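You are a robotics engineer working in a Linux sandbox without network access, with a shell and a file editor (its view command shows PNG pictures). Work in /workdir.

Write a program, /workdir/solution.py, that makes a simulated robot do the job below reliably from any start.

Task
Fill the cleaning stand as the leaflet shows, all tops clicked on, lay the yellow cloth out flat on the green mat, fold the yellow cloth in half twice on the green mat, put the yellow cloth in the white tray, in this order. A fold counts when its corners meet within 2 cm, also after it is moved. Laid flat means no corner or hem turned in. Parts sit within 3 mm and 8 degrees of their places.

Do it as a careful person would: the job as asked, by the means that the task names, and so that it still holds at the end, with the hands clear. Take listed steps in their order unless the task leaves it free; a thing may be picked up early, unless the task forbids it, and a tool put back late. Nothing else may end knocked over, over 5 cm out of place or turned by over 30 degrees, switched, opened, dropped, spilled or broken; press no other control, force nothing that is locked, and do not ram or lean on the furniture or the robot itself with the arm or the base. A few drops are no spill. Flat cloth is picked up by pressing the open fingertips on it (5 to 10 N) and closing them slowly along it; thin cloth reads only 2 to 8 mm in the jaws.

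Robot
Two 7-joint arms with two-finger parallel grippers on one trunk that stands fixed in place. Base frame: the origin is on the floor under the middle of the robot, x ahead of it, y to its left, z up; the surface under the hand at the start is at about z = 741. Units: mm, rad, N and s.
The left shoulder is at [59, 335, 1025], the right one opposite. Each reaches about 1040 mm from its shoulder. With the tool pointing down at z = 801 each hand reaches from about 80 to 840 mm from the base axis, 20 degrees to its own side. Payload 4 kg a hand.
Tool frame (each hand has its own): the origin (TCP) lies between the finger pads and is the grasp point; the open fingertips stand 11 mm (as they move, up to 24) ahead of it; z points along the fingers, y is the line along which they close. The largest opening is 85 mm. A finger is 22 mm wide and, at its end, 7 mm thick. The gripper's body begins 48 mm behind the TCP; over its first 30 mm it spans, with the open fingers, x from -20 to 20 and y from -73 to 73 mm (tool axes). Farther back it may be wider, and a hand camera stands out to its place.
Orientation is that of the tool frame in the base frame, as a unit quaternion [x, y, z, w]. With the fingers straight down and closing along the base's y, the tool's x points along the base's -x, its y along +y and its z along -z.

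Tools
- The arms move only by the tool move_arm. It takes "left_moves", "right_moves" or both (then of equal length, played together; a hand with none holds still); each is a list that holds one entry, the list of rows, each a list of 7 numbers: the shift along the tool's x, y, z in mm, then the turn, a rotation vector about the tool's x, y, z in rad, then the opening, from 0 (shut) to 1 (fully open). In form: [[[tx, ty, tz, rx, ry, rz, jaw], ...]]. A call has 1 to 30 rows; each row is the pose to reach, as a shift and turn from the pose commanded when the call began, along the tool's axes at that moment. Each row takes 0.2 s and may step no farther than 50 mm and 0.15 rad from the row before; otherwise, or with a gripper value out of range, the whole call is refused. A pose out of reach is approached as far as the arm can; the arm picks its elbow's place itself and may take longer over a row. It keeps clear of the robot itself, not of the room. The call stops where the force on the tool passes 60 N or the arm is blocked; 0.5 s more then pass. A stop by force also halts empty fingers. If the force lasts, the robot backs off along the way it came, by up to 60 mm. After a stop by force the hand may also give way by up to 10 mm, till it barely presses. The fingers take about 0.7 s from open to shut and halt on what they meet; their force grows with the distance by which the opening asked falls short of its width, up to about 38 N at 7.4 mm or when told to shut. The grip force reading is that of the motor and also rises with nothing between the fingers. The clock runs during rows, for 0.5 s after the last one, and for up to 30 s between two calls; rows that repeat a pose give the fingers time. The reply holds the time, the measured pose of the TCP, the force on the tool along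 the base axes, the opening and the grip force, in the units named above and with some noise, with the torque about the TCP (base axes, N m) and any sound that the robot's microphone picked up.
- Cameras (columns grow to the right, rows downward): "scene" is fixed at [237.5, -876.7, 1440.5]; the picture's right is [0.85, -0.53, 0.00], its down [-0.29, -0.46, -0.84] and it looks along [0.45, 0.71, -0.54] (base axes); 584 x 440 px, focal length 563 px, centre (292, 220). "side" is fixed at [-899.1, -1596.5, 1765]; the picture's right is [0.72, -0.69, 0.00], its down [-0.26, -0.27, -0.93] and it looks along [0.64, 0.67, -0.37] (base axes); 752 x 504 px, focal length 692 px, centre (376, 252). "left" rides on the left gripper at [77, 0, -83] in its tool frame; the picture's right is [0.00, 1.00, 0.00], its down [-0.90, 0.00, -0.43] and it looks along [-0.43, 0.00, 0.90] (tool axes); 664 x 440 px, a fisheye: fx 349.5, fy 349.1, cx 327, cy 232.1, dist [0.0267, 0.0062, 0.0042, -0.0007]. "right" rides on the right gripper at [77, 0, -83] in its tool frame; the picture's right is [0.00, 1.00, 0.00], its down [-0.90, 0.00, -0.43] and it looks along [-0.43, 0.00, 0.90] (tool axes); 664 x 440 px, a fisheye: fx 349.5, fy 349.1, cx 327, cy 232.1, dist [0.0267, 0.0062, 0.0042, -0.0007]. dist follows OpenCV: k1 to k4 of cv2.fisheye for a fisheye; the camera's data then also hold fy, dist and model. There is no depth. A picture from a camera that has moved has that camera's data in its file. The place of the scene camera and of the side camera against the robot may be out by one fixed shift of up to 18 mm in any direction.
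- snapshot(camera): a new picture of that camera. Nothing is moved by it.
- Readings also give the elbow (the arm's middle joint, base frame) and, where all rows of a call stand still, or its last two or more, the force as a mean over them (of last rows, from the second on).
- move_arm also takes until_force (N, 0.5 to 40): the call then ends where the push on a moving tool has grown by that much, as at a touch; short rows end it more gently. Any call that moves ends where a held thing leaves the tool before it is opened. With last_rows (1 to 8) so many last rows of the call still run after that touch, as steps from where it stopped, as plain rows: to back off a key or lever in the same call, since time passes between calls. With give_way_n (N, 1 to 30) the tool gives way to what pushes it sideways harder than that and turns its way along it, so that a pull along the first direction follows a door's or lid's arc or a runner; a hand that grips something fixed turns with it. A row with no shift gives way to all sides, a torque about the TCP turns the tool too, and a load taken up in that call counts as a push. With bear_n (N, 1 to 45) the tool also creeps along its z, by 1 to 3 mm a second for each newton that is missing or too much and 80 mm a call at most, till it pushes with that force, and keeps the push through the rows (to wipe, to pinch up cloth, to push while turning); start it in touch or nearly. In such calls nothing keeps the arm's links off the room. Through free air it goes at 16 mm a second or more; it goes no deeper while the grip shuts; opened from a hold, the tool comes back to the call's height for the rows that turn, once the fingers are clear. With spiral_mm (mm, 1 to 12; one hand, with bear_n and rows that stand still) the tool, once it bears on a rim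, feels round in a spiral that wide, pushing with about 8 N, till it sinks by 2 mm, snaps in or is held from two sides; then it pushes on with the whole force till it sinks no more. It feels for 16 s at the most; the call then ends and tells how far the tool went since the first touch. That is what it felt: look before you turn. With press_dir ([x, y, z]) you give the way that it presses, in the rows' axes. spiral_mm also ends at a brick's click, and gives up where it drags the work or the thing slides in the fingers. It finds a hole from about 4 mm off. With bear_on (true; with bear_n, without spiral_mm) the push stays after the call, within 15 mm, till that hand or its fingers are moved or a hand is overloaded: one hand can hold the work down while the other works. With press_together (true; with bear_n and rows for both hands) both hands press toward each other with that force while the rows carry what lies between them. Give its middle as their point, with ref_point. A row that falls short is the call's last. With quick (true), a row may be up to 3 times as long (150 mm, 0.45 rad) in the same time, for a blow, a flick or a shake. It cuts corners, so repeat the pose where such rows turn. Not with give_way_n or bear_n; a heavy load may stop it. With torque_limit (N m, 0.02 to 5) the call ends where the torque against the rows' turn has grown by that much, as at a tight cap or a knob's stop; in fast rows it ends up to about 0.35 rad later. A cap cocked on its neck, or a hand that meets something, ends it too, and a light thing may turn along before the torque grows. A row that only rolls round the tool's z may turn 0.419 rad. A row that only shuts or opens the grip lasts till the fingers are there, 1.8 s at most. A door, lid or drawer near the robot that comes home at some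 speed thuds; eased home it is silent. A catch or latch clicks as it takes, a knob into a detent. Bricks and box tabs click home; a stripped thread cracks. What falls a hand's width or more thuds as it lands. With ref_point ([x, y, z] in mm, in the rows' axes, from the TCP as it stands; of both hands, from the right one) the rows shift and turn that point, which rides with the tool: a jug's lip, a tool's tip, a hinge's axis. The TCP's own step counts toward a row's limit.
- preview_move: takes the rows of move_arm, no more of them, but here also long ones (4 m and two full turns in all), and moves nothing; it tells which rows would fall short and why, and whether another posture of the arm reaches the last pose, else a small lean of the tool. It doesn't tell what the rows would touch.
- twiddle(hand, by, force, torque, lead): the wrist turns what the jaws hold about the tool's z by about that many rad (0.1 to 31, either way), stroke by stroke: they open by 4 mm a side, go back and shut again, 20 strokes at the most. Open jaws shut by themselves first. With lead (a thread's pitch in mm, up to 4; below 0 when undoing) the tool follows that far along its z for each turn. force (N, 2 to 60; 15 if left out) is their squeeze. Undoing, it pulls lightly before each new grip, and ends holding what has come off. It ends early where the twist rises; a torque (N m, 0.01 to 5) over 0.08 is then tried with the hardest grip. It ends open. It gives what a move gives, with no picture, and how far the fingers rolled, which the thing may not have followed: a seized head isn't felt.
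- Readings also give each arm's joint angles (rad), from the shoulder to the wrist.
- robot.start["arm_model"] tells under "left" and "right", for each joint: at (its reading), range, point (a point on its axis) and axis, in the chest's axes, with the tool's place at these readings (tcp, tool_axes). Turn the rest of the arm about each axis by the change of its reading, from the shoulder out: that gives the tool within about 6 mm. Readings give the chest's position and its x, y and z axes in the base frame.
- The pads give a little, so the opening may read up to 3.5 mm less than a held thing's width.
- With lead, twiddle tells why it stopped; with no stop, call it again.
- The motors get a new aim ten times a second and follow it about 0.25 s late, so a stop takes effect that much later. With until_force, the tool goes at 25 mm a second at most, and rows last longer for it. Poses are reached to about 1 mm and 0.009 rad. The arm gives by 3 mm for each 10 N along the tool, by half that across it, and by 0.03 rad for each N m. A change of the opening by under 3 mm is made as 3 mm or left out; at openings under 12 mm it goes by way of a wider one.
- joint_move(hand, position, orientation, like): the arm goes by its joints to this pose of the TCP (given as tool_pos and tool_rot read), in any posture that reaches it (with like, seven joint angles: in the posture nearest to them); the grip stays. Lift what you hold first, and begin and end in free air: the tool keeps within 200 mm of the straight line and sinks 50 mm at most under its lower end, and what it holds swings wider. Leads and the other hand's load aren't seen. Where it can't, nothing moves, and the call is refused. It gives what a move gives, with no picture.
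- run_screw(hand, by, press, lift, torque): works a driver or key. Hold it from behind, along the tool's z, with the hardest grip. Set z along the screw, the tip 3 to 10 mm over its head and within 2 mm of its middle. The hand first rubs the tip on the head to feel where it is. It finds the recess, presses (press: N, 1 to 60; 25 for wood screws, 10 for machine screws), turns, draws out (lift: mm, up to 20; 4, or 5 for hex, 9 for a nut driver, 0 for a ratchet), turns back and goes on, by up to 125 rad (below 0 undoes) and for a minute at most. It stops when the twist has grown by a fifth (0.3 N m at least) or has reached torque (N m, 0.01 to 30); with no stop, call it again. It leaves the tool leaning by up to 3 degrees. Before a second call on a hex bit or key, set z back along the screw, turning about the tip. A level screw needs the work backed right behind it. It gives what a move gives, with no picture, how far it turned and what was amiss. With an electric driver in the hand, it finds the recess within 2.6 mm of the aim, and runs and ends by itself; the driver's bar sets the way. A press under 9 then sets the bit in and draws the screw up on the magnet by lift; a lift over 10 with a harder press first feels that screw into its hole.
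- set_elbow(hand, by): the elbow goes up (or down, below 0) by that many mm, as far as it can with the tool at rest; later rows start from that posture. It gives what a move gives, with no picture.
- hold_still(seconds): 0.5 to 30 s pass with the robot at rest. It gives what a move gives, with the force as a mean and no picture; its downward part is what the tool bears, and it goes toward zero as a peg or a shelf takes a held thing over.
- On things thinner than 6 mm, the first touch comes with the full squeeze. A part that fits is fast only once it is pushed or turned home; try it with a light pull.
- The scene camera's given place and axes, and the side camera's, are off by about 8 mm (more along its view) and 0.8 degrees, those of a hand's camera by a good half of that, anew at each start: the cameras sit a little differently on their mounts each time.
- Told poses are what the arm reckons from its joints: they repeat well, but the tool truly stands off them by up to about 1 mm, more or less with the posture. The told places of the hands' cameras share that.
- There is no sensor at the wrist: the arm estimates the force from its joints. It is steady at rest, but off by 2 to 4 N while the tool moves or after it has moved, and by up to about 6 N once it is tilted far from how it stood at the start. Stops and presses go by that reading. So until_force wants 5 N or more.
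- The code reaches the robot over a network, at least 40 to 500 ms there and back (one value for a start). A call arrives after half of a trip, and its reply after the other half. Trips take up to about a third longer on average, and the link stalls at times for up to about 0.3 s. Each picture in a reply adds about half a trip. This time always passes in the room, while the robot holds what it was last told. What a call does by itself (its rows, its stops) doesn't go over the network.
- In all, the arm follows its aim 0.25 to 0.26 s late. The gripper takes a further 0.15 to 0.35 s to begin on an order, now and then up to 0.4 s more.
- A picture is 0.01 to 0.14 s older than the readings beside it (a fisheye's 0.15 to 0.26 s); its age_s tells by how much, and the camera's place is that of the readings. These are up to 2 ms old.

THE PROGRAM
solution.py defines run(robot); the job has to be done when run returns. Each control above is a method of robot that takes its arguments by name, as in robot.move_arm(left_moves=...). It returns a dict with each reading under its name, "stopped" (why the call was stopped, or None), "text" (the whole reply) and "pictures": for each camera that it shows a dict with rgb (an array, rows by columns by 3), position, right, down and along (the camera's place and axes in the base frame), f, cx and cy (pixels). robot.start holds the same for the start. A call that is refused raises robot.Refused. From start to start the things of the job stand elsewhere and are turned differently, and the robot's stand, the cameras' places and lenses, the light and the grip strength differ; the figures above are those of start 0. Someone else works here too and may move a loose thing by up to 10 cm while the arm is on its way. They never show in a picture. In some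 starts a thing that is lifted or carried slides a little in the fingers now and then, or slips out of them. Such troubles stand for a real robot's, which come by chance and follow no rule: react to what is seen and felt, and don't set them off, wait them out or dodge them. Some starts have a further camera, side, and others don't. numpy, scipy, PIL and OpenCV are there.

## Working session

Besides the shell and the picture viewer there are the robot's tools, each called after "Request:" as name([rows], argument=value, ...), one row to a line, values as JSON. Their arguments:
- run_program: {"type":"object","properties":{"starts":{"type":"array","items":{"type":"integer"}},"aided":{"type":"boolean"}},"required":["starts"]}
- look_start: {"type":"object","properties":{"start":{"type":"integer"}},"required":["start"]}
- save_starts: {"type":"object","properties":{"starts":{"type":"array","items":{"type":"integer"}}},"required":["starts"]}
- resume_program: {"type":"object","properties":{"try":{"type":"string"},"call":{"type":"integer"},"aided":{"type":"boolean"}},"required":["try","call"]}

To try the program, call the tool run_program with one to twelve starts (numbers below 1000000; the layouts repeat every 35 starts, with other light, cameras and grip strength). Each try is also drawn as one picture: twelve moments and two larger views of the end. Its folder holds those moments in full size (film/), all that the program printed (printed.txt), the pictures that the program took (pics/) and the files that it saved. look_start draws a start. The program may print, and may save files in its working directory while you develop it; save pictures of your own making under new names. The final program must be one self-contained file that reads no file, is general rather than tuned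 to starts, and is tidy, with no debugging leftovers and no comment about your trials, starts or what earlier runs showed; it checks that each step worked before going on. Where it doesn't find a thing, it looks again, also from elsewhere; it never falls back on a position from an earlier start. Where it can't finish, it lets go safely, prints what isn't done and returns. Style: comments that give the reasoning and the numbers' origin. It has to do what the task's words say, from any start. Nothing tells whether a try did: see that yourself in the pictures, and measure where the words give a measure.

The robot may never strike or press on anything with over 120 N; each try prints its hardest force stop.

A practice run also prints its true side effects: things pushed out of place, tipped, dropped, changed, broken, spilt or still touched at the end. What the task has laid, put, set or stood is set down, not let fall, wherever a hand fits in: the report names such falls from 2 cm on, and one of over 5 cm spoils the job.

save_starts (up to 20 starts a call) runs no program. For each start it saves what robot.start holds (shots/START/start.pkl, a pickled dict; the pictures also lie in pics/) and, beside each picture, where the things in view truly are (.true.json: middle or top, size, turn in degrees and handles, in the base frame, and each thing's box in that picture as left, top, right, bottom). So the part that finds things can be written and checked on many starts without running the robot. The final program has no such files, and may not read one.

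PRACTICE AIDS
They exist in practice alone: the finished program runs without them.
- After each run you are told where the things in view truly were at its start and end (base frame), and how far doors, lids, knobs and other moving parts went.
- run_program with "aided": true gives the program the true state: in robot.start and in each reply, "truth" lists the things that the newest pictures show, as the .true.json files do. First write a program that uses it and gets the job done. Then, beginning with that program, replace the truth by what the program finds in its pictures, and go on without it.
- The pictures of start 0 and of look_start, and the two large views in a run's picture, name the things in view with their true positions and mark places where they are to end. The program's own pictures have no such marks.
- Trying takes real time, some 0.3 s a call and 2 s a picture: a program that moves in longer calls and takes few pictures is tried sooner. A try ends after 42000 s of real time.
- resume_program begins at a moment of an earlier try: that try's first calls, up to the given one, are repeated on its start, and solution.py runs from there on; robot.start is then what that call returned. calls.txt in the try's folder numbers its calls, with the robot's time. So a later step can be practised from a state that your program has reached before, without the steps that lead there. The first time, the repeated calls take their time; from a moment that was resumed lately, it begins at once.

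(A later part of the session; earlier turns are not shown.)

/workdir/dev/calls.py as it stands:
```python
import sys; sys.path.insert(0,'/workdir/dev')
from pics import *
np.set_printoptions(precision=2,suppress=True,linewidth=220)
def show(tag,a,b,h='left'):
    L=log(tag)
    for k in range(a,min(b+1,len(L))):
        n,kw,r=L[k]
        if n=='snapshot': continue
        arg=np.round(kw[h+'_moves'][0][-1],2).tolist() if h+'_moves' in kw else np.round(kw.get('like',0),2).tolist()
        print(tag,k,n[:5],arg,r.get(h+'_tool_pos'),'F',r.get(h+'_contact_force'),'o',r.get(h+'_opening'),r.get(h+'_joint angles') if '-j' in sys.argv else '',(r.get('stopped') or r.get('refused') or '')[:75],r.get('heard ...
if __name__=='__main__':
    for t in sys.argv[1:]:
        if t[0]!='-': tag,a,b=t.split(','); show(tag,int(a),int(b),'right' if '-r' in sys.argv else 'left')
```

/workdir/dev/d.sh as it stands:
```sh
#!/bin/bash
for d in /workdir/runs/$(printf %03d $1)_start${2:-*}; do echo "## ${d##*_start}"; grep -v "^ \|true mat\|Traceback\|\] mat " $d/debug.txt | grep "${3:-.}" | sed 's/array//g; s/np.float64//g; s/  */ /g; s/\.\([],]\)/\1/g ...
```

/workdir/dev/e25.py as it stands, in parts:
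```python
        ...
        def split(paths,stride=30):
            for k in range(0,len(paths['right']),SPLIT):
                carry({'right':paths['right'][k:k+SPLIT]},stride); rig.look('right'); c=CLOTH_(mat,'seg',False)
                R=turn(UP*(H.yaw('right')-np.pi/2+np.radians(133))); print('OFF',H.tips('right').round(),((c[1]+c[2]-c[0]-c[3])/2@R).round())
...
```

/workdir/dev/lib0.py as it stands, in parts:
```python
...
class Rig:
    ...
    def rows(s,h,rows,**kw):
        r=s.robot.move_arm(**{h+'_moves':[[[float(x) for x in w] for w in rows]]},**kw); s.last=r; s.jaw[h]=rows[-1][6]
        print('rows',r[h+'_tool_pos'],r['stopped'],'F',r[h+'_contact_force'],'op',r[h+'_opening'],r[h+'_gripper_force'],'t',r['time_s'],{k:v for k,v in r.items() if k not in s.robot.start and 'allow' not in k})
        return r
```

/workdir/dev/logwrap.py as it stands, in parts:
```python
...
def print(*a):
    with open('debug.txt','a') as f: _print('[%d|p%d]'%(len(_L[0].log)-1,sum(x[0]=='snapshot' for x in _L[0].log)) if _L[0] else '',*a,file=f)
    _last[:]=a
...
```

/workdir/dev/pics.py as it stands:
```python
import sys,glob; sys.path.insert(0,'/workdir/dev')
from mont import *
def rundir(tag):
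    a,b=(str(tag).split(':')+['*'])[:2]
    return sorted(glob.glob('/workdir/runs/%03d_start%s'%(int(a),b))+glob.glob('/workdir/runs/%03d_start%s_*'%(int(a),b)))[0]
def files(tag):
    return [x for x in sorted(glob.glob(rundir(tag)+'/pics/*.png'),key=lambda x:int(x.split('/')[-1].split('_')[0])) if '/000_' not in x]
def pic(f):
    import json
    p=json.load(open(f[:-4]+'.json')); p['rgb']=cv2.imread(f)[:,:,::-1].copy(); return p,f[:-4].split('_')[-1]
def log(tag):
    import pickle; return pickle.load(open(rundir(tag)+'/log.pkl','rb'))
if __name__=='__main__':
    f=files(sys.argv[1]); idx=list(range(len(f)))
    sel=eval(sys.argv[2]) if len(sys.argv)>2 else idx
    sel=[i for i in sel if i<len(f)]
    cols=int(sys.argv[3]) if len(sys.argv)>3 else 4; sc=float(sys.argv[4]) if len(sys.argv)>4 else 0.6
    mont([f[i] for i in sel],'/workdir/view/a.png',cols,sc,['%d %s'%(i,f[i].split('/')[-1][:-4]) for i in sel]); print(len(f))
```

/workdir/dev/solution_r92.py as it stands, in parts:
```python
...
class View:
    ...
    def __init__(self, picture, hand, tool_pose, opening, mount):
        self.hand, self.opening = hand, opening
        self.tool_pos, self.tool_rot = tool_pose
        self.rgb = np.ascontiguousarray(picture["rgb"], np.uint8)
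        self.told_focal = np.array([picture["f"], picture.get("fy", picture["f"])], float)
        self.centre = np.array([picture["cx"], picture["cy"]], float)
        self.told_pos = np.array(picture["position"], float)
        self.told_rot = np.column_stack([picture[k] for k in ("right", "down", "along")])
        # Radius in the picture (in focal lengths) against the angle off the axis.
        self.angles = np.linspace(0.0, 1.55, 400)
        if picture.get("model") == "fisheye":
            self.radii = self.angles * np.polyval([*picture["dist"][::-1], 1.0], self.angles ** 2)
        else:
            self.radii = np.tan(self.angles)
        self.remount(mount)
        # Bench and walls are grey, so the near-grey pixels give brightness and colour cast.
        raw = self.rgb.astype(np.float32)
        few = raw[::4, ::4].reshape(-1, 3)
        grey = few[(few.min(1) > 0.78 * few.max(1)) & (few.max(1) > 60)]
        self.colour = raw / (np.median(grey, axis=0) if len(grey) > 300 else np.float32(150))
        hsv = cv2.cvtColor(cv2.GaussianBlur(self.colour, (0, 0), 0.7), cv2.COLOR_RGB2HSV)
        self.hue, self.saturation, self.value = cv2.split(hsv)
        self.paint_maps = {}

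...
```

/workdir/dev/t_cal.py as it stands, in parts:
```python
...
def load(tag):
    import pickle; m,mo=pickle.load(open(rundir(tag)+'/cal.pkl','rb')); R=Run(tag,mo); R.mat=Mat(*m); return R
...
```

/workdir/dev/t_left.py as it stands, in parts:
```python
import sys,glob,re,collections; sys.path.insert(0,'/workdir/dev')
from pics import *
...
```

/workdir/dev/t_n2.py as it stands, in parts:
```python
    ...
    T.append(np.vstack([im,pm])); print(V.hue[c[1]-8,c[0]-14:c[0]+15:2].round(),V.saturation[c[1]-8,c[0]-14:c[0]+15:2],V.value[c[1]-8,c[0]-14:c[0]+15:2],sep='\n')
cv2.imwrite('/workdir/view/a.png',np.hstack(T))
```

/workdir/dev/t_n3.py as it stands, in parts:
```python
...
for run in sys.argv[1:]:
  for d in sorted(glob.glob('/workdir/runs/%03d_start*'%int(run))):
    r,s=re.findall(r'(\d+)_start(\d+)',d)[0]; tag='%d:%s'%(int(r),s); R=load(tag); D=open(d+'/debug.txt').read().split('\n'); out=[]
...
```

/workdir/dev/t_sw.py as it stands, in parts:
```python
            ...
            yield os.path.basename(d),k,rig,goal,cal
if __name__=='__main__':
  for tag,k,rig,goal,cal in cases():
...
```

```bash
cd /workdir && cat > dev/ov.py <<'E'
# ov.py COLS SCALE RUN:START[,from,to] ... : the overview pictures of the cloth stage of an unaided run (no log needed)
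import sys,glob,json,cv2,numpy as np,os
def overviews(tag):
    r,s=tag.split(':'); d='/workdir/runs/%03d_start%s/pics/'%(int(r),s)
    fs=sorted(glob.glob(d+'*_right.json')+glob.glob(d+'*_left.json'),key=lambda f:int(os.path.basename(f).split('_')[0]))
    out=[]
    for f in fs:
        n=int(os.path.basename(f).split('_')[0]); j=json.load(open(f))
        if n>250 and j['position'][2]>1090 and j['along'][2]<-0.8 and j['down'][0]<-0.7: out.append((n,f[:-5]+'.png'))
    return out
if __name__=='__main__':
    cols,sc=int(sys.argv[1]),float(sys.argv[2]); T=[]
    for a in sys.argv[3:]:
        tag,*rg=a.split(','); lo,hi=(list(map(int,rg))+[99999])[:2] if rg else (0,99999)
        for n,f in overviews(tag):
            if lo<=n<=hi:
                im=cv2.resize(cv2.imread(f),None,fx=sc,fy=sc,interpolation=cv2.INTER_AREA); cv2.putText(im,'%s %d%s'%(tag,n,f[-9]),(3,12),0,0.42,(0,0,255),1); T.append(im)
    print(len(T))
    while len(T)%cols: T.append(0*T[0])
    cv2.imwrite('/workdir/view/a.png',np.vstack([np.hstack(T[k:k+cols]) for k in range(0,len(T),cols)]))
E
cat runs/092_start253/pics/000_right.json | head -c 600; python3 dev/ov.py 7 0.42 92:253
```

```text
{"position": [381.8, -43.3, 1081.3], "right": [-0.0005, 1.0, 0.0008], "down": [0.9018, 0.0001, 0.432], "along": [0.432, 0.001, -0.9018], "f": 349.5, "cx": 327.0, "cy": 232.1, "fy": 349.1, "dist": [0.0267, 0.0062, 0.0042, -0.0007], "model": "fisheye", "age_s": 0.245}28
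```

View /workdir/view/a.png

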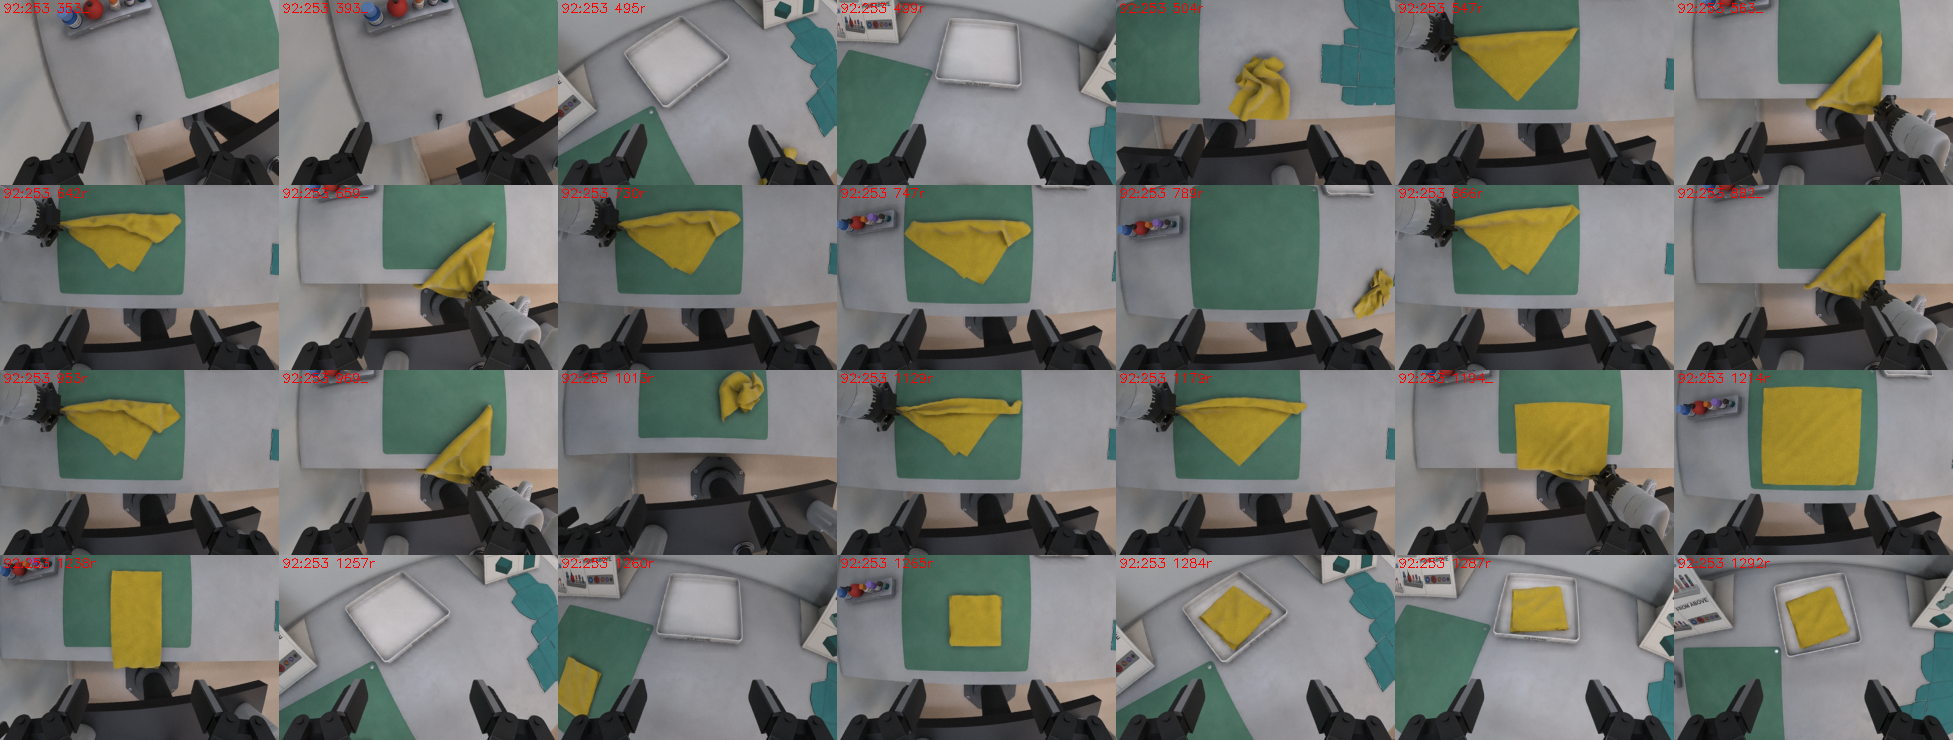

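```bash
cd /workdir && cat > dev/seq.py <<'E'
# seq.py COLS SCALE RUN:START,from,to[,step] ... : all pictures by file number
import sys,glob,cv2,numpy as np,os
cols,sc=int(sys.argv[1]),float(sys.argv[2]); T=[]
for a in sys.argv[3:]:
    tag,lo,hi,*st=a.split(','); r,s=tag.split(':'); d='/workdir/runs/%03d_start%s/pics/'%(int(r),s)
    num=lambda f:int(os.path.basename(f).split('_')[0])
    for f in sorted([f for f in glob.glob(d+'*.png') if int(lo)<=num(f)<=int(hi)],key=num)[::int(st[0]) if st else 1]:
        im=cv2.resize(cv2.resize(cv2.imread(f),(664,440)),None,fx=sc,fy=sc,interpolation=cv2.INTER_AREA); cv2.putText(im,'%s %s'%(tag,os.path.basename(f)[:-4]),(3,12),0,0.42,(0,0,255),1); T.append(im)
print(len(T))
while len(T)%cols: T.append(0*T[0])
cv2.imwrite('/workdir/view/a.png',np.vstack([np.hstack(T[k:k+cols]) for k in range(0,len(T),cols)]))
E
python3 dev/seq.py 7 0.42 92:253,730,795 92:253,953,1015; sed -n '690,750p' runs/092_start253/calls.txt | awk '{printf "%s ", $0; if (NR%4==0) print ""}'; grep -vE "^[0-9]+ [0-9.]+ s [a-z_]+$" runs/092_start253/calls.txt | cut -c1-150 | tail -30
```

```text
17
690 1653.2 s move_arm 691 1654.8 s move_arm 692 1657.0 s move_arm 693 1658.5 s move_arm 
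694 1661.0 s move_arm 695 1671.0 s move_arm 696 1674.4 s move_arm 697 1678.2 s move_arm 
698 1685.6 s joint_move 699 1686.7 s move_arm 700 1688.5 s move_arm 701 1688.8 s snapshot 
702 1690.3 s move_arm 703 1690.6 s snapshot 704 1692.6 s move_arm 705 1692.9 s snapshot 
706 1695.3 s move_arm 707 1695.6 s snapshot 708 1697.6 s move_arm 709 1697.9 s snapshot 
710 1701.9 s move_arm 711 1724.9 s move_arm 712 1728.2 s move_arm 713 1730.0 s move_arm 
714 1731.8 s move_arm 715 1733.7 s move_arm 716 1735.7 s move_arm 717 1737.5 s move_arm 
718 1739.7 s move_arm 719 1740.9 s move_arm 720 1747.7 s joint_move 721 1749.3 s move_arm 
722 1756.4 s joint_move 723 1758.0 s move_arm 724 1759.5 s joint_move 725 1760.5 s move_arm 
726 1766.1 s joint_move 727 1767.1 s move_arm 728 1767.4 s snapshot 729 1773.0 s joint_move 
730 1774.6 s move_arm 731 1776.2 s move_arm 732 1778.4 s move_arm 733 1792.5 s move_arm 
734 1795.9 s move_arm 735 1799.3 s move_arm 736 1806.9 s joint_move 737 1807.9 s move_arm 
738 1809.7 s move_arm 739 1810.0 s snapshot 740 1811.5 s move_arm 741 1811.8 s snapshot 
742 1813.8 s move_arm 743 1814.1 s snapshot 744 1816.5 s move_arm 745 1816.8 s snapshot 
746 1818.8 s move_arm 747 1819.1 s snapshot 748 1823.0 s move_arm 749 1850.6 s move_arm 
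750 1855.1 s move_arm 
```

View /workdir/view/a.png

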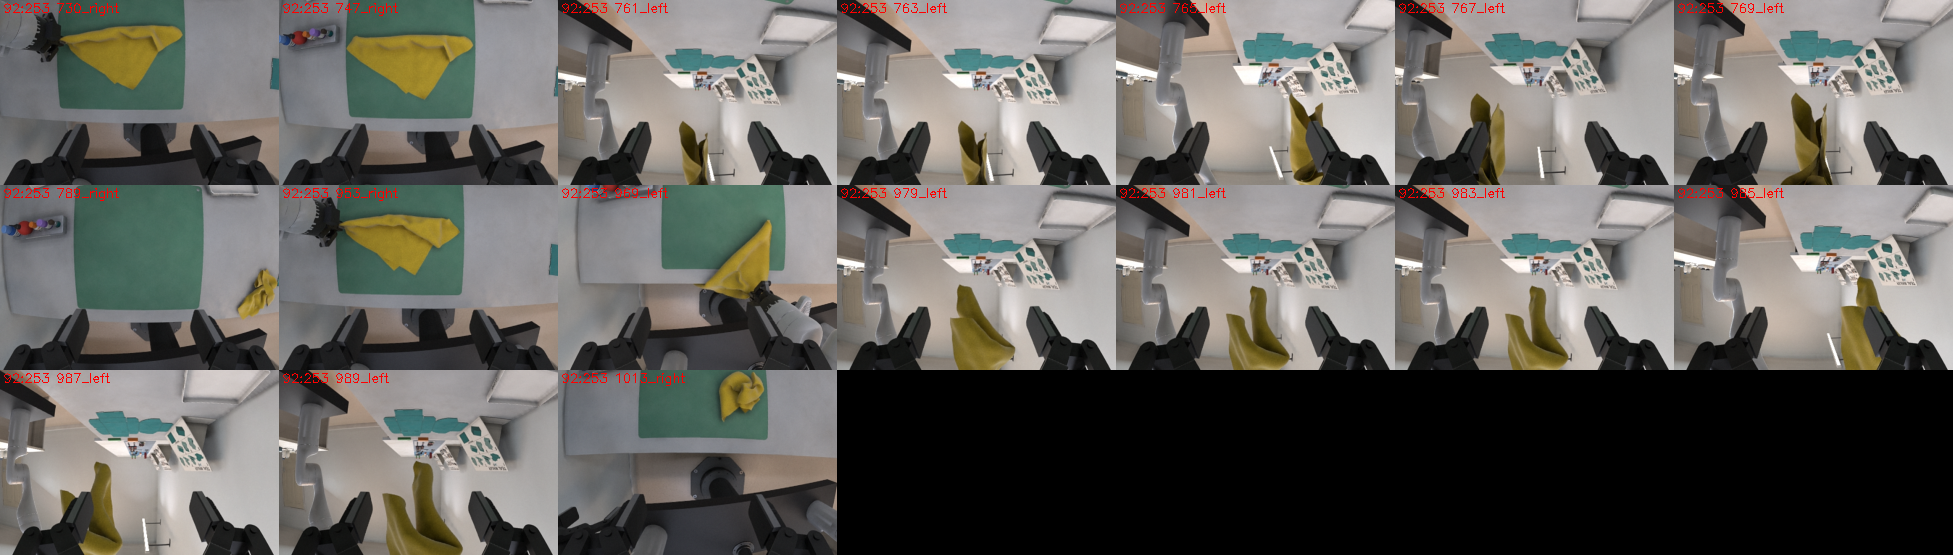

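```bash
cd /workdir && cat > dev/ends.py <<'E'
# ends.py RUN : per start: stand crop, last flat, strip, folded, tray
import sys,glob,cv2,numpy as np,os,re
sys.path.insert(0,'/workdir/dev')
from ov import overviews
run=int(sys.argv[1]); rows=[]
for d in sorted(glob.glob('/workdir/runs/%03d_start*'%run)):
    s=d.split('start')[1]; ov=[(n,f) for n,f in overviews('%d:%s'%(run,s))]
    print(s,len(ov),end='; ')
    pick=[ov[k] for k in (-8,-7,-4,-1)]
    ims=[cv2.imread(f) for n,f in pick]
    T=[cv2.resize(ims[0][20:200,0:200],(200,180))]+[cv2.resize(im[0:330,150:516],(200,180),interpolation=cv2.INTER_AREA) for im in ims]
    cv2.putText(T[0],s,(3,14),0,0.5,(0,0,255),1)
    rows.append(np.hstack(T))
if len(rows)%2: rows.append(0*rows[0])
cv2.imwrite('/workdir/view/a.png',np.vstack([np.hstack(rows[k:k+2]) for k in range(0,len(rows),2)]))
E
python3 dev/ends.py 92
```

```text
159 24; 245 13; 246 7; Traceback (most recent call last):
  File "/workdir/dev/ends.py", line 9, in <module>
    pick=[ov[k] for k in (-8,-7,-4,-1)]
          ~~^^^
IndexError: list index out of range
```

View /workdir/view/a.png

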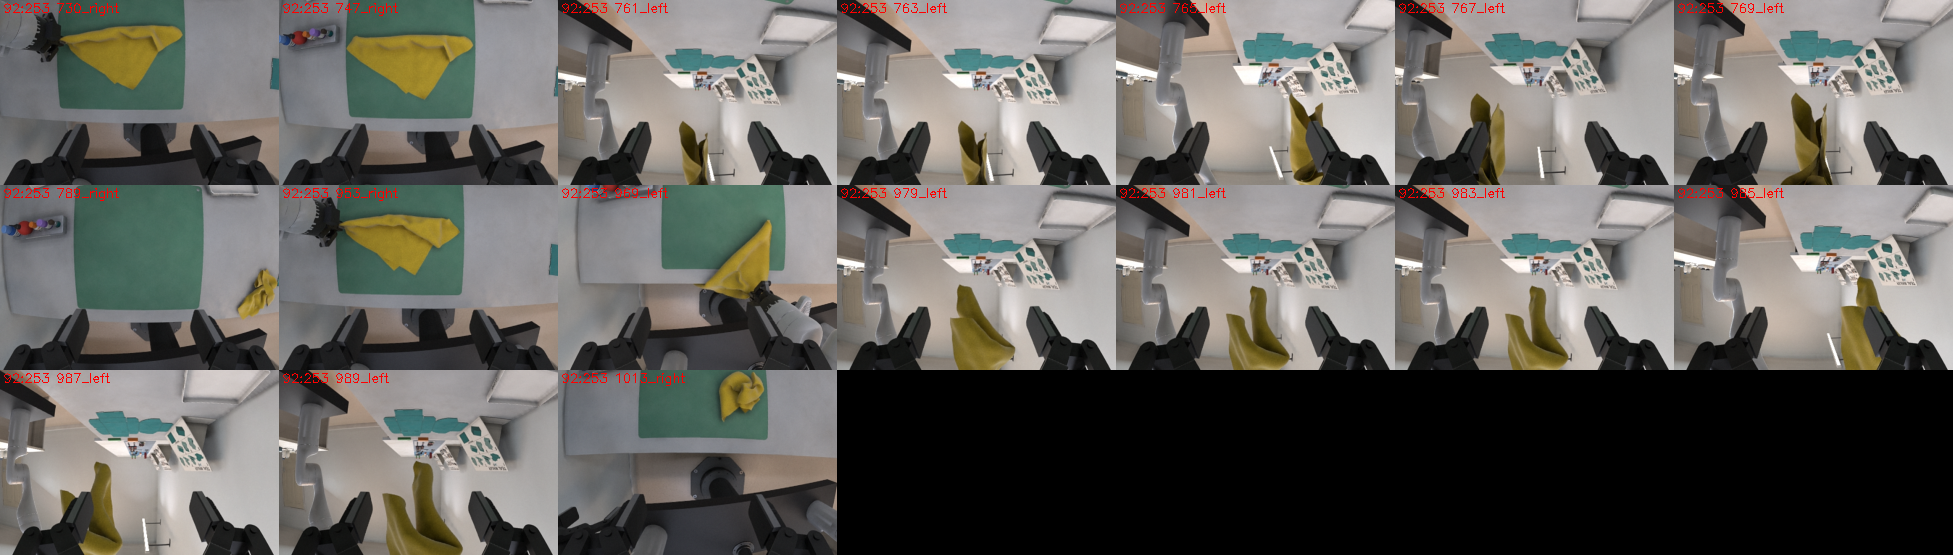

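```bash
cd /workdir && rm -f view/a.png && sed -i "s/j\['position'\]\[2\]>1090 and j\['along'\]\[2\]<-0.8 and j\['down'\]\[0\]<-0.7/j['position'][2]>1030 and j['along'][2]<-0.7 and j['down'][0]<-0.2/" dev/ov.py && python3 dev/ends.py 92
```

```text
159 56; 245 13; 246 13; 247 16; 248 16; 249 17; 250 14; 251 14; 252 19; 253 31; 254 14; 255 14; 
```

View /workdir/view/a.png

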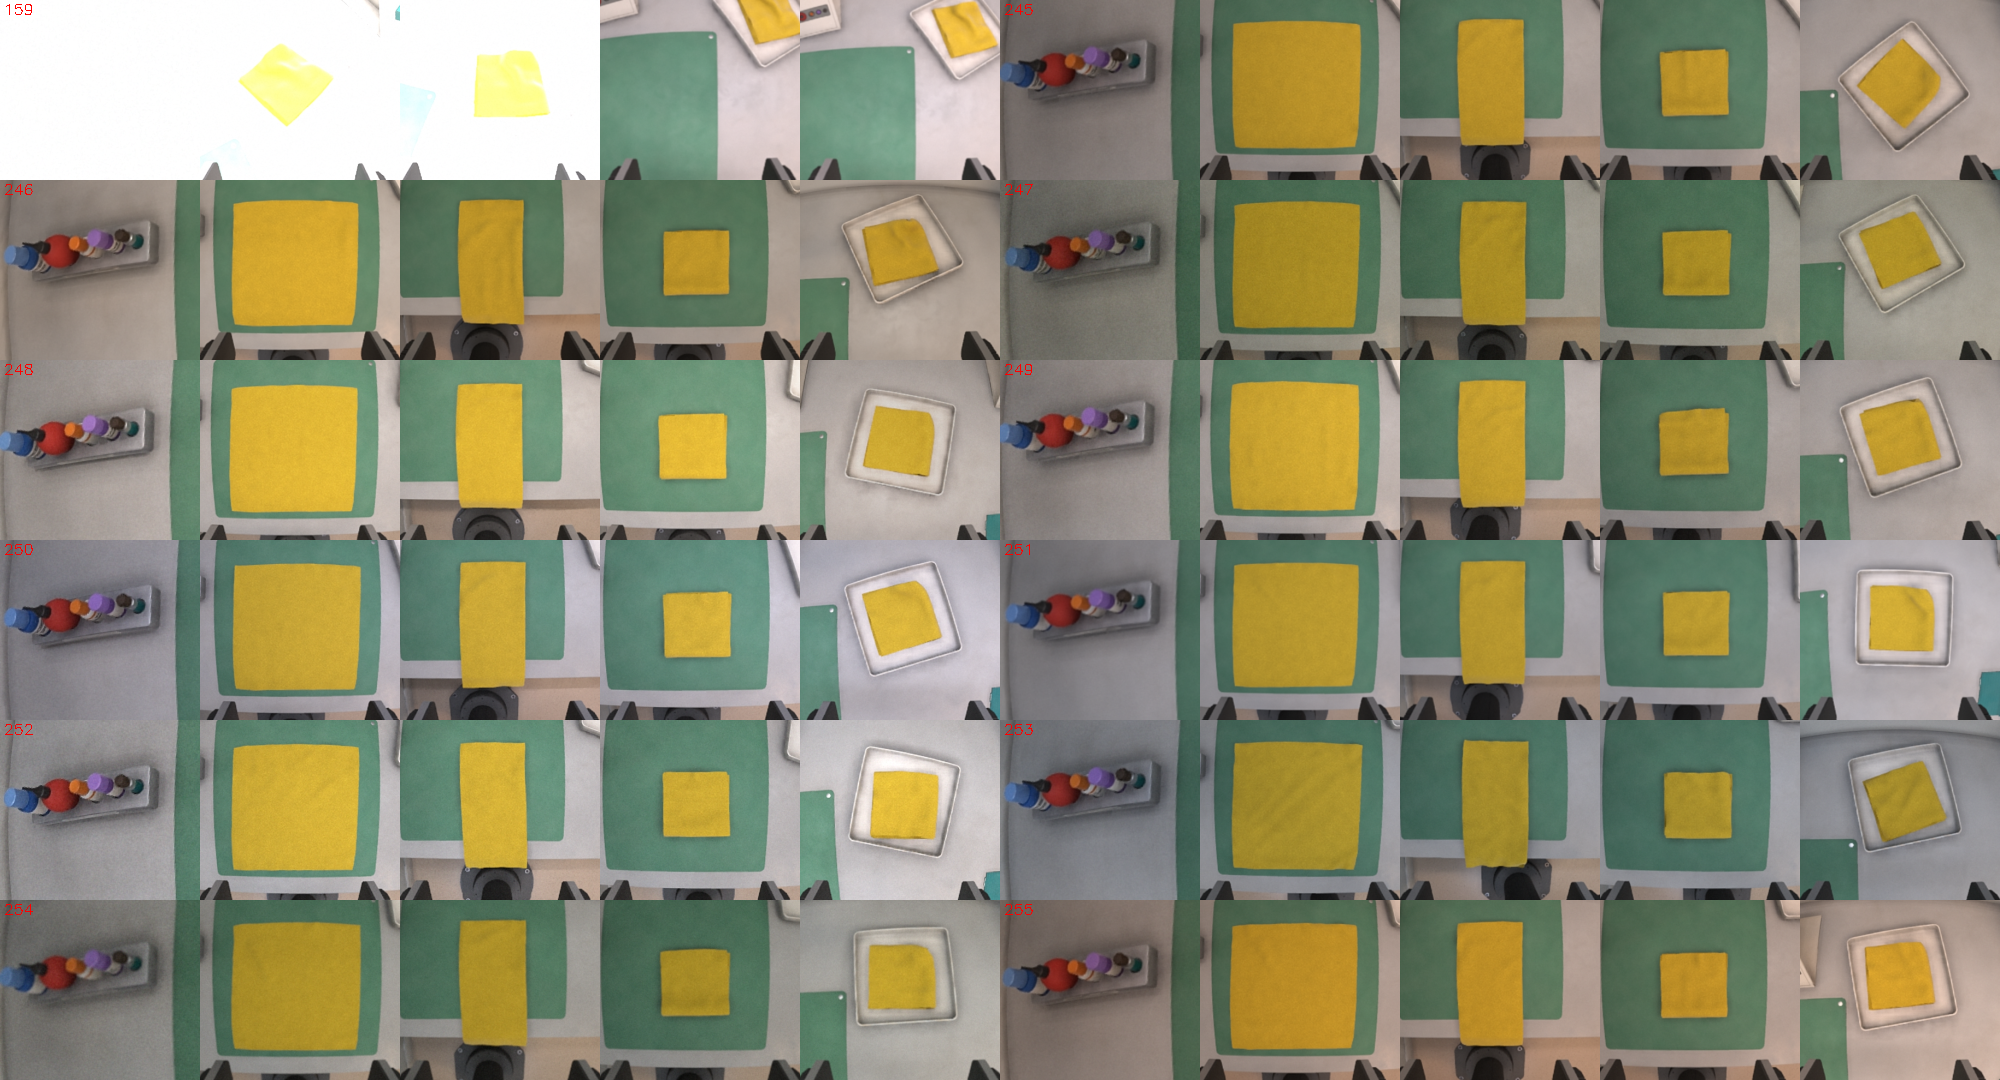

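```bash
cd /workdir && dev/d.sh 91 159 'TROUBLE\|chord' 160 | sed -n 1,60p | grep -B1 -i "short\|commanded"; grep -l "short of its aim\|commanded pose" runs/08[5-9]*/debug.txt runs/09*/debug.txt; grep -h -B1 "TROUBLE.*\(short of its aim\|commanded pose\)" runs/08[5-9]*/debug.txt runs/09*/debug.txt | cut -c1-200 | head -50
```

```text
[586|p130] chord 190.56307161866943
[590|p130] TROUBLE stopped in row 4 (left hand): the held thing left the tool; the commanded pose is now the measured one
--
[812|p175] chord 166.73663788258915
[815|p175] TROUBLE a hand stays 14 mm short of its aim
runs/088_start79/debug.txt
runs/088_start92/debug.txt
runs/088_start94/debug.txt
runs/089_start156/debug.txt
runs/090_start178/debug.txt
runs/090_start196/debug.txt
runs/090_start198/debug.txt
runs/091_start159/debug.txt
[358|p82] closed 15.6
[359|p82] TROUBLE stopped in row 13 (left hand): the held thing left the tool; the commanded pose is now the measured one
--
[416|p93] closed 15.6
[417|p93] TROUBLE stopped in row 7 (left hand): the held thing left the tool; the commanded pose is now the measured one
--
[249|p58] closed 15.6
[250|p58] TROUBLE stopped in row 26 (left hand): the held thing left the tool; the commanded pose is now the measured one
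--
[267|p59] closed 16.0
[269|p59] TROUBLE stopped (left hand): the held thing left the tool; the commanded pose is now the measured one
--
[319|p70] closed 15.6
[320|p70] TROUBLE stopped in row 17 (left hand): the held thing left the tool; the commanded pose is now the measured one
--
[516|p113] tow [-133.03  -67.03  -56.77] [ 0.38 -0.03  0.  ] -50.58213546019245
[517|p113] TROUBLE stopped in row 13 (right hand): the held thing left the tool; the commanded pose is now the measured one
--
[121|p31] closed 20.1
[122|p31] TROUBLE stopped in row 9 (left hand): the held thing left the tool; the commanded pose is now the measured one
--
[173|p40] closed 19.5
[174|p40] TROUBLE stopped in row 8 (left hand): the held thing left the tool; the commanded pose is now the measured one
--
[338|p72] closed 16.8
[339|p72] TROUBLE stopped in row 9 (left hand): the held thing left the tool; the commanded pose is now the measured one
--
[262|p56] closed 16.8
[263|p56] TROUBLE stopped in row 19 (left hand): the held thing left the tool; the commanded pose is now the measured one
--
[586|p130] chord 190.56307161866943
[590|p130] TROUBLE stopped in row 4 (left hand): the held thing left the tool; the commanded pose is now the measured one
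--
[812|p175] chord 166.73663788258915
[815|p175] TROUBLE a hand stays 14 mm short of its aim
```

```bash
cd /workdir/dev && python3 calls.py 91:159,809,830 | cut -c1-330; echo; python3 calls.py 91:159,584,604 | cut -c1-330; cd ..; dev/d.sh 91 159 '' 200 | grep -E "^\[(8[0-3][0-9]|5[89][0-9]|60[0-9])\|"
```

```text
91:159 810 move_ [-65.25, -6.85, 147.54, -0.0, -0.25, -0.0, 0.82] [520.2, -160.0, 1073.6] F [0.9, 0.6, 0.8] o 70.8   
91:159 811 move_ [0.0, 0.0, 0.0, 0.0, 0.0, 0.0, 0.0] [520.3, -160.0, 1073.9] F [1.1, 0.5, 0.8] o 4.0   
91:159 813 move_ [-65.62, 3.77, -111.66, 0.0, 0.65, -0.0, 0.0] [528.2, -76.2, 1156.5] F [-2.3, -18.5, -6.2] o 4.0   
91:159 814 move_ [4.47, 2.52, -11.18, -0.02, -0.01, -0.0, 0.0] [527.3, -72.8, 1159.2] F [-4.4, -28.4, -10.1] o 4.0   
91:159 815 move_ [3.56, 3.87, -7.0, -0.0, -0.0, -0.0, 0.0] [531.5, -66.2, 1162.1] F [-6.6, -28.9, -11.1] o 4.0   
91:159 816 move_ [0.0, 0.0, 0.0, 0.0, 0.0, 0.0, 0.53] [531.5, -66.2, 1161.9] F [-0.6, -0.9, -0.9] o 45.1   
91:159 817 move_ [-0.0, 0.0, -45.0, -0.0, 0.0, 0.0, 0.53] [541.5, -19.0, 1204.3] F [-1.0, 0.5, 1.1] o 45.1   
91:159 818 joint [2.79, 0.16, 2.83, 2.05, -0.05, 1.25, 0.06] [299.5, 300.1, 1030.5] F [-1.6, -1.1, 1.6] o 45.1   
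91:159 819 move_ [0.0, 0.0, 0.0, 0.0, 0.0, 0.0, 1.0] [299.6, 300.1, 1030.5] F [-1.5, -1.1, 1.6] o 85.2   
91:159 820 move_ 0 [299.6, 300.1, 1030.5] F [-1.6, -1.1, 1.6] o 85.2   
91:159 821 joint [0.39, 0.51, 0.01, 1.29, -0.01, 1.34, -1.46] [299.5, 300.2, 1030.5] F [-1.5, -0.9, 1.5] o 85.2   
91:159 822 move_ 0 [299.6, 300.1, 1030.5] F [-1.6, -1.0, 1.6] o 85.2   
91:159 823 move_ 0 [299.6, 300.1, 1030.5] F [-1.8, -1.5, 1.1] o 85.2   
91:159 824 move_ 0 [299.6, 300.1, 1030.5] F [-1.7, -1.4, 1.1] o 85.2   
91:159 825 move_ 0 [299.6, 300.1, 1030.5] F [-1.9, -1.5, 1.1] o 85.2   
91:159 826 joint [-1.01, 0.23, -0.82, 1.73, 0.18, 1.26, 0.15] [299.6, 300.1, 1030.5] F [-1.6, -1.1, 1.2] o 85.2   
91:159 827 move_ 0 [299.6, 300.1, 1030.5] F [-1.6, -1.2, 1.1] o 85.2   
91:159 828 joint [2.79, 0.16, 2.83, 2.05, -0.05, 1.25, 0.06] [299.6, 300.1, 1030.5] F [-1.5, -1.2, 1.2] o 85.2   
91:159 829 move_ [0.0, 0.0, 0.0, 0.0, 0.0, 0.0, 1.0] [299.6, 300.1, 1030.5] F [-1.5, -1.2, 1.1] o 85.2   
91:159 830 joint [-1.01, 0.23, -0.82, 1.73, 0.18, 1.26, 0.15] [299.6, 300.1, 1030.5] F [-1.5, -1.2, 1.0] o 85.2   

91:159 584 move_ [-80.1, -15.89, 188.65, -0.0, -0.25, -0.0, 0.82] [507.8, -203.0, 1068.5] F [-2.0, 1.0, -0.7] o 70.0   
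91:159 585 move_ [0.0, 0.0, 0.0, 0.0, 0.0, 0.0, 0.0] [507.9, -202.7, 1068.7] F [-2.0, 1.0, -0.6] o 3.6   
91:159 587 move_ [-60.51, 7.98, -145.25, 0.0, 0.65, 0.0, 0.0] [524.3, -81.6, 1156.0] F [-2.1, -11.6, -2.9] o 3.6   
91:159 588 move_ 0 [525.7, -79.1, 1157.8] F [-3.5, -7.1, -1.7] o 3.6   
91:159 589 move_ 0 [524.8, -80.5, 1159.7] F [-4.0, -9.3, 0.9] o 3.6   
91:159 590 move_ [87.11, -14.66, -178.93, -0.14, 0.64, 0.05, 0.0] [527.6, 3.9, 1194.1] F [-0.3, 0.3, 1.1] o 0.8  stopped in row 4 (left hand): the held thing left the tool; the commanded p 
91:159 591 move_ 0 [527.4, 3.7, 1194.3] F [-0.9, 0.1, 0.5] o 0.8   
91:159 592 move_ 0 [527.4, 3.7, 1194.4] F [-0.8, 0.0, 0.5] o 0.8   
91:159 593 joint [-1.01, 0.23, -0.82, 1.73, 0.18, 1.26, 0.15] [527.6, 3.7, 1194.2] F [-1.1, 0.8, 0.4] o 0.8   
91:159 594 move_ 0 [527.6, 3.6, 1194.2] F [-1.1, 0.8, 0.4] o 0.8   
91:159 595 move_ [0.0, 0.0, 0.0, -0.0, 0.0, 0.0, 0.0] [527.6, 3.6, 1194.2] F [-1.1, 0.6, 0.3] o 0.8   
91:159 596 joint [0.76, 0.74, 0.33, 0.9, -0.22, 1.53, -1.41] [543.0, -17.4, 1010.3] F [-1.2, -1.1, 1.2] o 0.8   
91:159 597 move_ [0.0, 0.0, 0.0, 0.0, 0.0, 0.0, 0.0] [542.9, -17.3, 1010.2] F [-1.3, -1.2, 1.5] o 0.8   
91:159 598 move_ [0.63, -0.39, 200.42, 0.01, 0.0, -0.0, 0.0] [543.6, -16.5, 809.0] F [0.6, -2.3, 0.8] o 0.8   
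91:159 599 move_ [0.0, 0.0, 0.0, 0.0, 0.0, 0.0, 0.53] [543.6, -16.5, 809.1] F [0.5, -2.3, 0.7] o 44.9   
91:159 600 move_ [0.55, -0.42, -121.98, -0.0, -0.0, 0.0, 0.53] [543.5, -17.1, 931.4] F [0.7, -0.8, -0.5] o 44.9   
91:159 601 joint [2.79, 0.16, 2.83, 2.05, -0.05, 1.25, 0.06] [299.9, 300.3, 1030.4] F [-0.4, -1.9, 0.1] o 44.9   
91:159 602 move_ [0.0, 0.0, 0.0, 0.0, 0.0, 0.0, 1.0] [299.9, 300.3, 1030.4] F [-0.5, -1.9, 0.1] o 84.8   
91:159 603 joint [2.79, 0.16, 2.83, 2.05, -0.05, 1.25, 0.06] [299.9, 300.3, 1030.4] F [-0.5, -2.0, 0.1] o 84.8   
91:159 604 move_ [0.0, 0.0, 0.0, 0.0, 0.0, 0.0, 1.0] [299.9, 300.3, 1030.4] F [-0.5, -1.9, 0.1] o 84.8   
[583|p129] lowest left [36] 296.0 [ -80.2 -192.79 332. ]
[583|p129] CLOTH hanging [[-49, -72, 308], [-71, -52, 309], [-88, -152, 297], [-95, -170, 302]] 0.16 t 1193.8
[585|p129] shut left [ -79.59 -210.55 317.64] 3.6
[586|p130] chord 190.56307161866943
[590|p130] TROUBLE stopped in row 4 (left hand): the held thing left the tool; the commanded pose is now the measured one
[606|p130] ===== 0 1274.7
[809|p174] lowest left [39] 296.0 [ -71.06 -148.47 336. ]
[809|p174] CLOTH hanging [[-76, -147, 300], [-95, -185, 308], [-33, -72, 307], [-58, -56, 314]] 0.16 t 1727.3
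[811|p174] shut left [ -70.88 -166.96 322.89] 4.0
[812|p175] chord 166.73663788258915
[815|p175] TROUBLE a hand stays 14 mm short of its aim
[831|p175] ===== 0 1796.8
[836|p176] patch True 0.15 box [124. 156] [147. 1. 153. 93] [2.1 2.3 2.6 1.8]
[836|p176] CLOTH [[-57, -150, 3], [-62, -170, 1], [-48, -91, 1], [-75, -64, 3]] 0.19 t 1804.5
```

```bash
cd /workdir/dev && cat calls.py | head -30; cat logwrap.py | head -60
```

```text
import sys; sys.path.insert(0,'/workdir/dev')
from pics import *
np.set_printoptions(precision=2,suppress=True,linewidth=220)
def show(tag,a,b,h='left'):
    L=log(tag)
    for k in range(a,min(b+1,len(L))):
        n,kw,r=L[k]
        if n=='snapshot': continue
        arg=np.round(kw[h+'_moves'][0][-1],2).tolist() if h+'_moves' in kw else np.round(kw.get('like',0),2).tolist()
        print(tag,k,n[:5],arg,r.get(h+'_tool_pos'),'F',r.get(h+'_contact_force'),'o',r.get(h+'_opening'),r.get(h+'_joint angles') if '-j' in sys.argv else '',(r.get('stopped') or r.get('refused') or '')[:75],r.get('heard') or '')
if __name__=='__main__':
    for t in sys.argv[1:]:
        if t[0]!='-': tag,a,b=t.split(','); show(tag,int(a),int(b),'right' if '-r' in sys.argv else 'left')

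# ---- dev logging wrapper
import pickle as _pk, time as _tm, traceback as _tb
class _Log:
    def __init__(s,robot):
        s._r=robot; s.start=robot.start; s.Refused=robot.Refused; s.log=[('start',{},s._strip(robot.start))]; s.truth={}; s._tr(robot.start)
    def _tr(s,r):
        t=r.get('truth')
        if t:
            for x in (t['things'] if isinstance(t,dict) else t): s.truth[x['name']]=x
    def _strip(s,r):
        r=dict(r); r['pictures']={c:{k:v for k,v in p.items() if k!='rgb'} for c,p in (r.get('pictures') or {}).items()}; return r
    def __getattr__(s,n):
        f=getattr(s._r,n)
        def call(**kw):
            t=_tm.time()
            try: r=f(**kw)
            except s.Refused as e:
                s.log.append((n,kw,{'refused':str(e)})); raise
            q=s._strip(r); q['real']=_tm.time()-t; s.log.append((n,kw,q)); s._tr(r); return r
        return call
_print=print
_L=[None]
def print(*a):
    with open('debug.txt','a') as f: _print('[%d|p%d]'%(len(_L[0].log)-1,sum(x[0]=='snapshot' for x in _L[0].log)) if _L[0] else '',*a,file=f)
    _last[:]=a
_last=[]
np.set_printoptions(precision=2,suppress=True,linewidth=200)
def run(robot):
    L=_Log(robot); _L[0]=L; t=_tm.time()
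    try: main(L)
    except Exception: print(_tb.format_exc()); _print(_tb.format_exc()[-120:]); _last[:]=[]
    finally:
        _pk.dump(L.log,open('log.pkl','wb')); _print('real %.0f s;'%(_tm.time()-t),' '.join(map(str,_last))[:200])
_N=dict(zip([SPRAY,BULB,GLUE,TUBE,BRUSH,SPRAY_CAP,NOZZLE,DROPPER_CAP,SWAB_CAP],['screen spray bottle','dust blower bulb','glue remover bottle','swab tube','lens brush','spray cap','blower nozzle','dropper cap','swab cap']))
def TRUE(shape):
    t=_L[0].truth.get(_N[shape]); return t and (t['centre'],t['tilt'])
def ERR(p):
    t=_L[0].truth.get(_N[p.shape] if isinstance(p,Part) else 'cleaning stand')
    if not t: return ''
    if isinstance(p,Part): return 'ERR %s tilt %.0f/%d'%(np.round(p.middle-t['centre'],1),np.degrees(np.arccos(np.clip(p.axis[2],-1,1))),t['tilt'])
    return 'ERR %s yaw %.1f'%(np.round(p.top-UP*15-t['centre'],1),np.degrees(wrap(p.yaw-np.radians(t['yaw']))))
def SAVE(mat,mo):
    _pk.dump((np.r_[mat.centre,mat.yaw,2*mat.half],mo),open('cal.pkl','wb')); print('true mat',_L[0].truth.get('green mat'))
def BAD(p):
    t=_L[0].truth.get(_N[p.shape])
    if not t: return False
    ax=UP if t['tilt']<45 else heading(np.radians(t['yaw'])) if t['tilt']<135 else -UP
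    return norm(p.middle-t['centre'])>4.5 or p.axis@ax<0.9
def CLOTH_(mat,label='',snap=True):
    if snap: _L[0].snapshot(camera='scene')
    t=_L[0].truth.get('yellow cloth')
    if not t: return None
    c=mat.to_local(np.array(t['own_corners'])); print('CLOTH',label,np.round(c).astype(int).tolist(),t.get('lies_open'),'t',[x[2]['time_s'] for x in _L[0].log if 'time_s' in x[2]][-1]); return c
TIME_LIMIT=1e9
ARC_TEST=[]
```

```bash
cd /workdir/dev && cat > t_chord.py <<'E'
import glob,re,pickle,numpy as np
rows=[]
for d in sorted(glob.glob('/workdir/runs/08[6-9]_*')+glob.glob('/workdir/runs/09[01]_*')):
    try: L=pickle.load(open(d+'/log.pkl','rb')); T=open(d+'/debug.txt').read().split('\n')
    except Exception: continue
    for k,l in enumerate(T):
        if m:=re.match(r'\[(\d+)\|p\d+\] chord ([\d.]+)',l):
            c=int(m[1]); r=L[c+1][2]
            if 'left_contact_force' not in r: continue
            pull=(r['right_contact_force'][1]-r['left_contact_force'][1])/2
            nxt=T[k+1][:90] if 'TROUBLE' in T[k+1] else ''
            rows.append((float(m[2]),pull,r['left_opening'],r['right_opening'],d[-12:],nxt))
rows.sort()
for lo,hi in ((0,200),(200,240),(240,280),(280,310),(310,330),(330,400)):
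    p=np.array([r[1] for r in rows if lo<=r[0]<hi]); print(lo,hi,len(p),np.percentile(p,[10,50,90,100]).round(1))
for r in rows:
    if r[1]>8 or r[5]: print('%.0f %.1f'%r[:2],*r[2:])
E
python3 t_chord.py; cd ..; for r in 88 89 90 91; do python3 dev/cs.py $r | grep -o "lies doubled" | wc -l; done
```

```text
0 200 11 [ 0.1  4.8 12.8 17.6]
200 240 19 [-0.5  1.2  1.6  1.7]
240 280 20 [-1.1  0.6  3.1  8.1]
280 310 52 [-0.5  0.3  1.8  2.2]
310 330 66 [-0.8  0.4  1.3  2.4]
330 400 15 [-0.8  0.1  1.2  1.4]
167 17.6 4.0 1.9 091_start159 [815|p175] TROUBLE a hand stays 14 mm short of its aim
169 4.8 2.4 1.9 091_start159 [1313|p278] TROUBLE dev time limit
186 9.3 3.6 2.1 /088_start74 
191 12.8 3.6 1.9 091_start159 [590|p130] TROUBLE stopped in row 4 (left hand): the held thing left the tool; the command
218 1.4 3.3 3.7 091_start235 [1087|p286] TROUBLE the cloth stays tangled
239 -0.1 0.7 3.3 090_start196 [676|p151] TROUBLE the cloth is not in the fingers
243 8.1 3.3 3.7 091_start235 
0
0
0
0
```

```bash
cd /workdir && grep -c "lies doubled" runs/08[0-9]*/debug.txt runs/09[01]*/debug.txt | grep -v ":0"; python3 dev/ov.py 10 0.3 92:247,380 92:248,380 92:249,380 92:252,380 92:255,380
```

```text
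69
```

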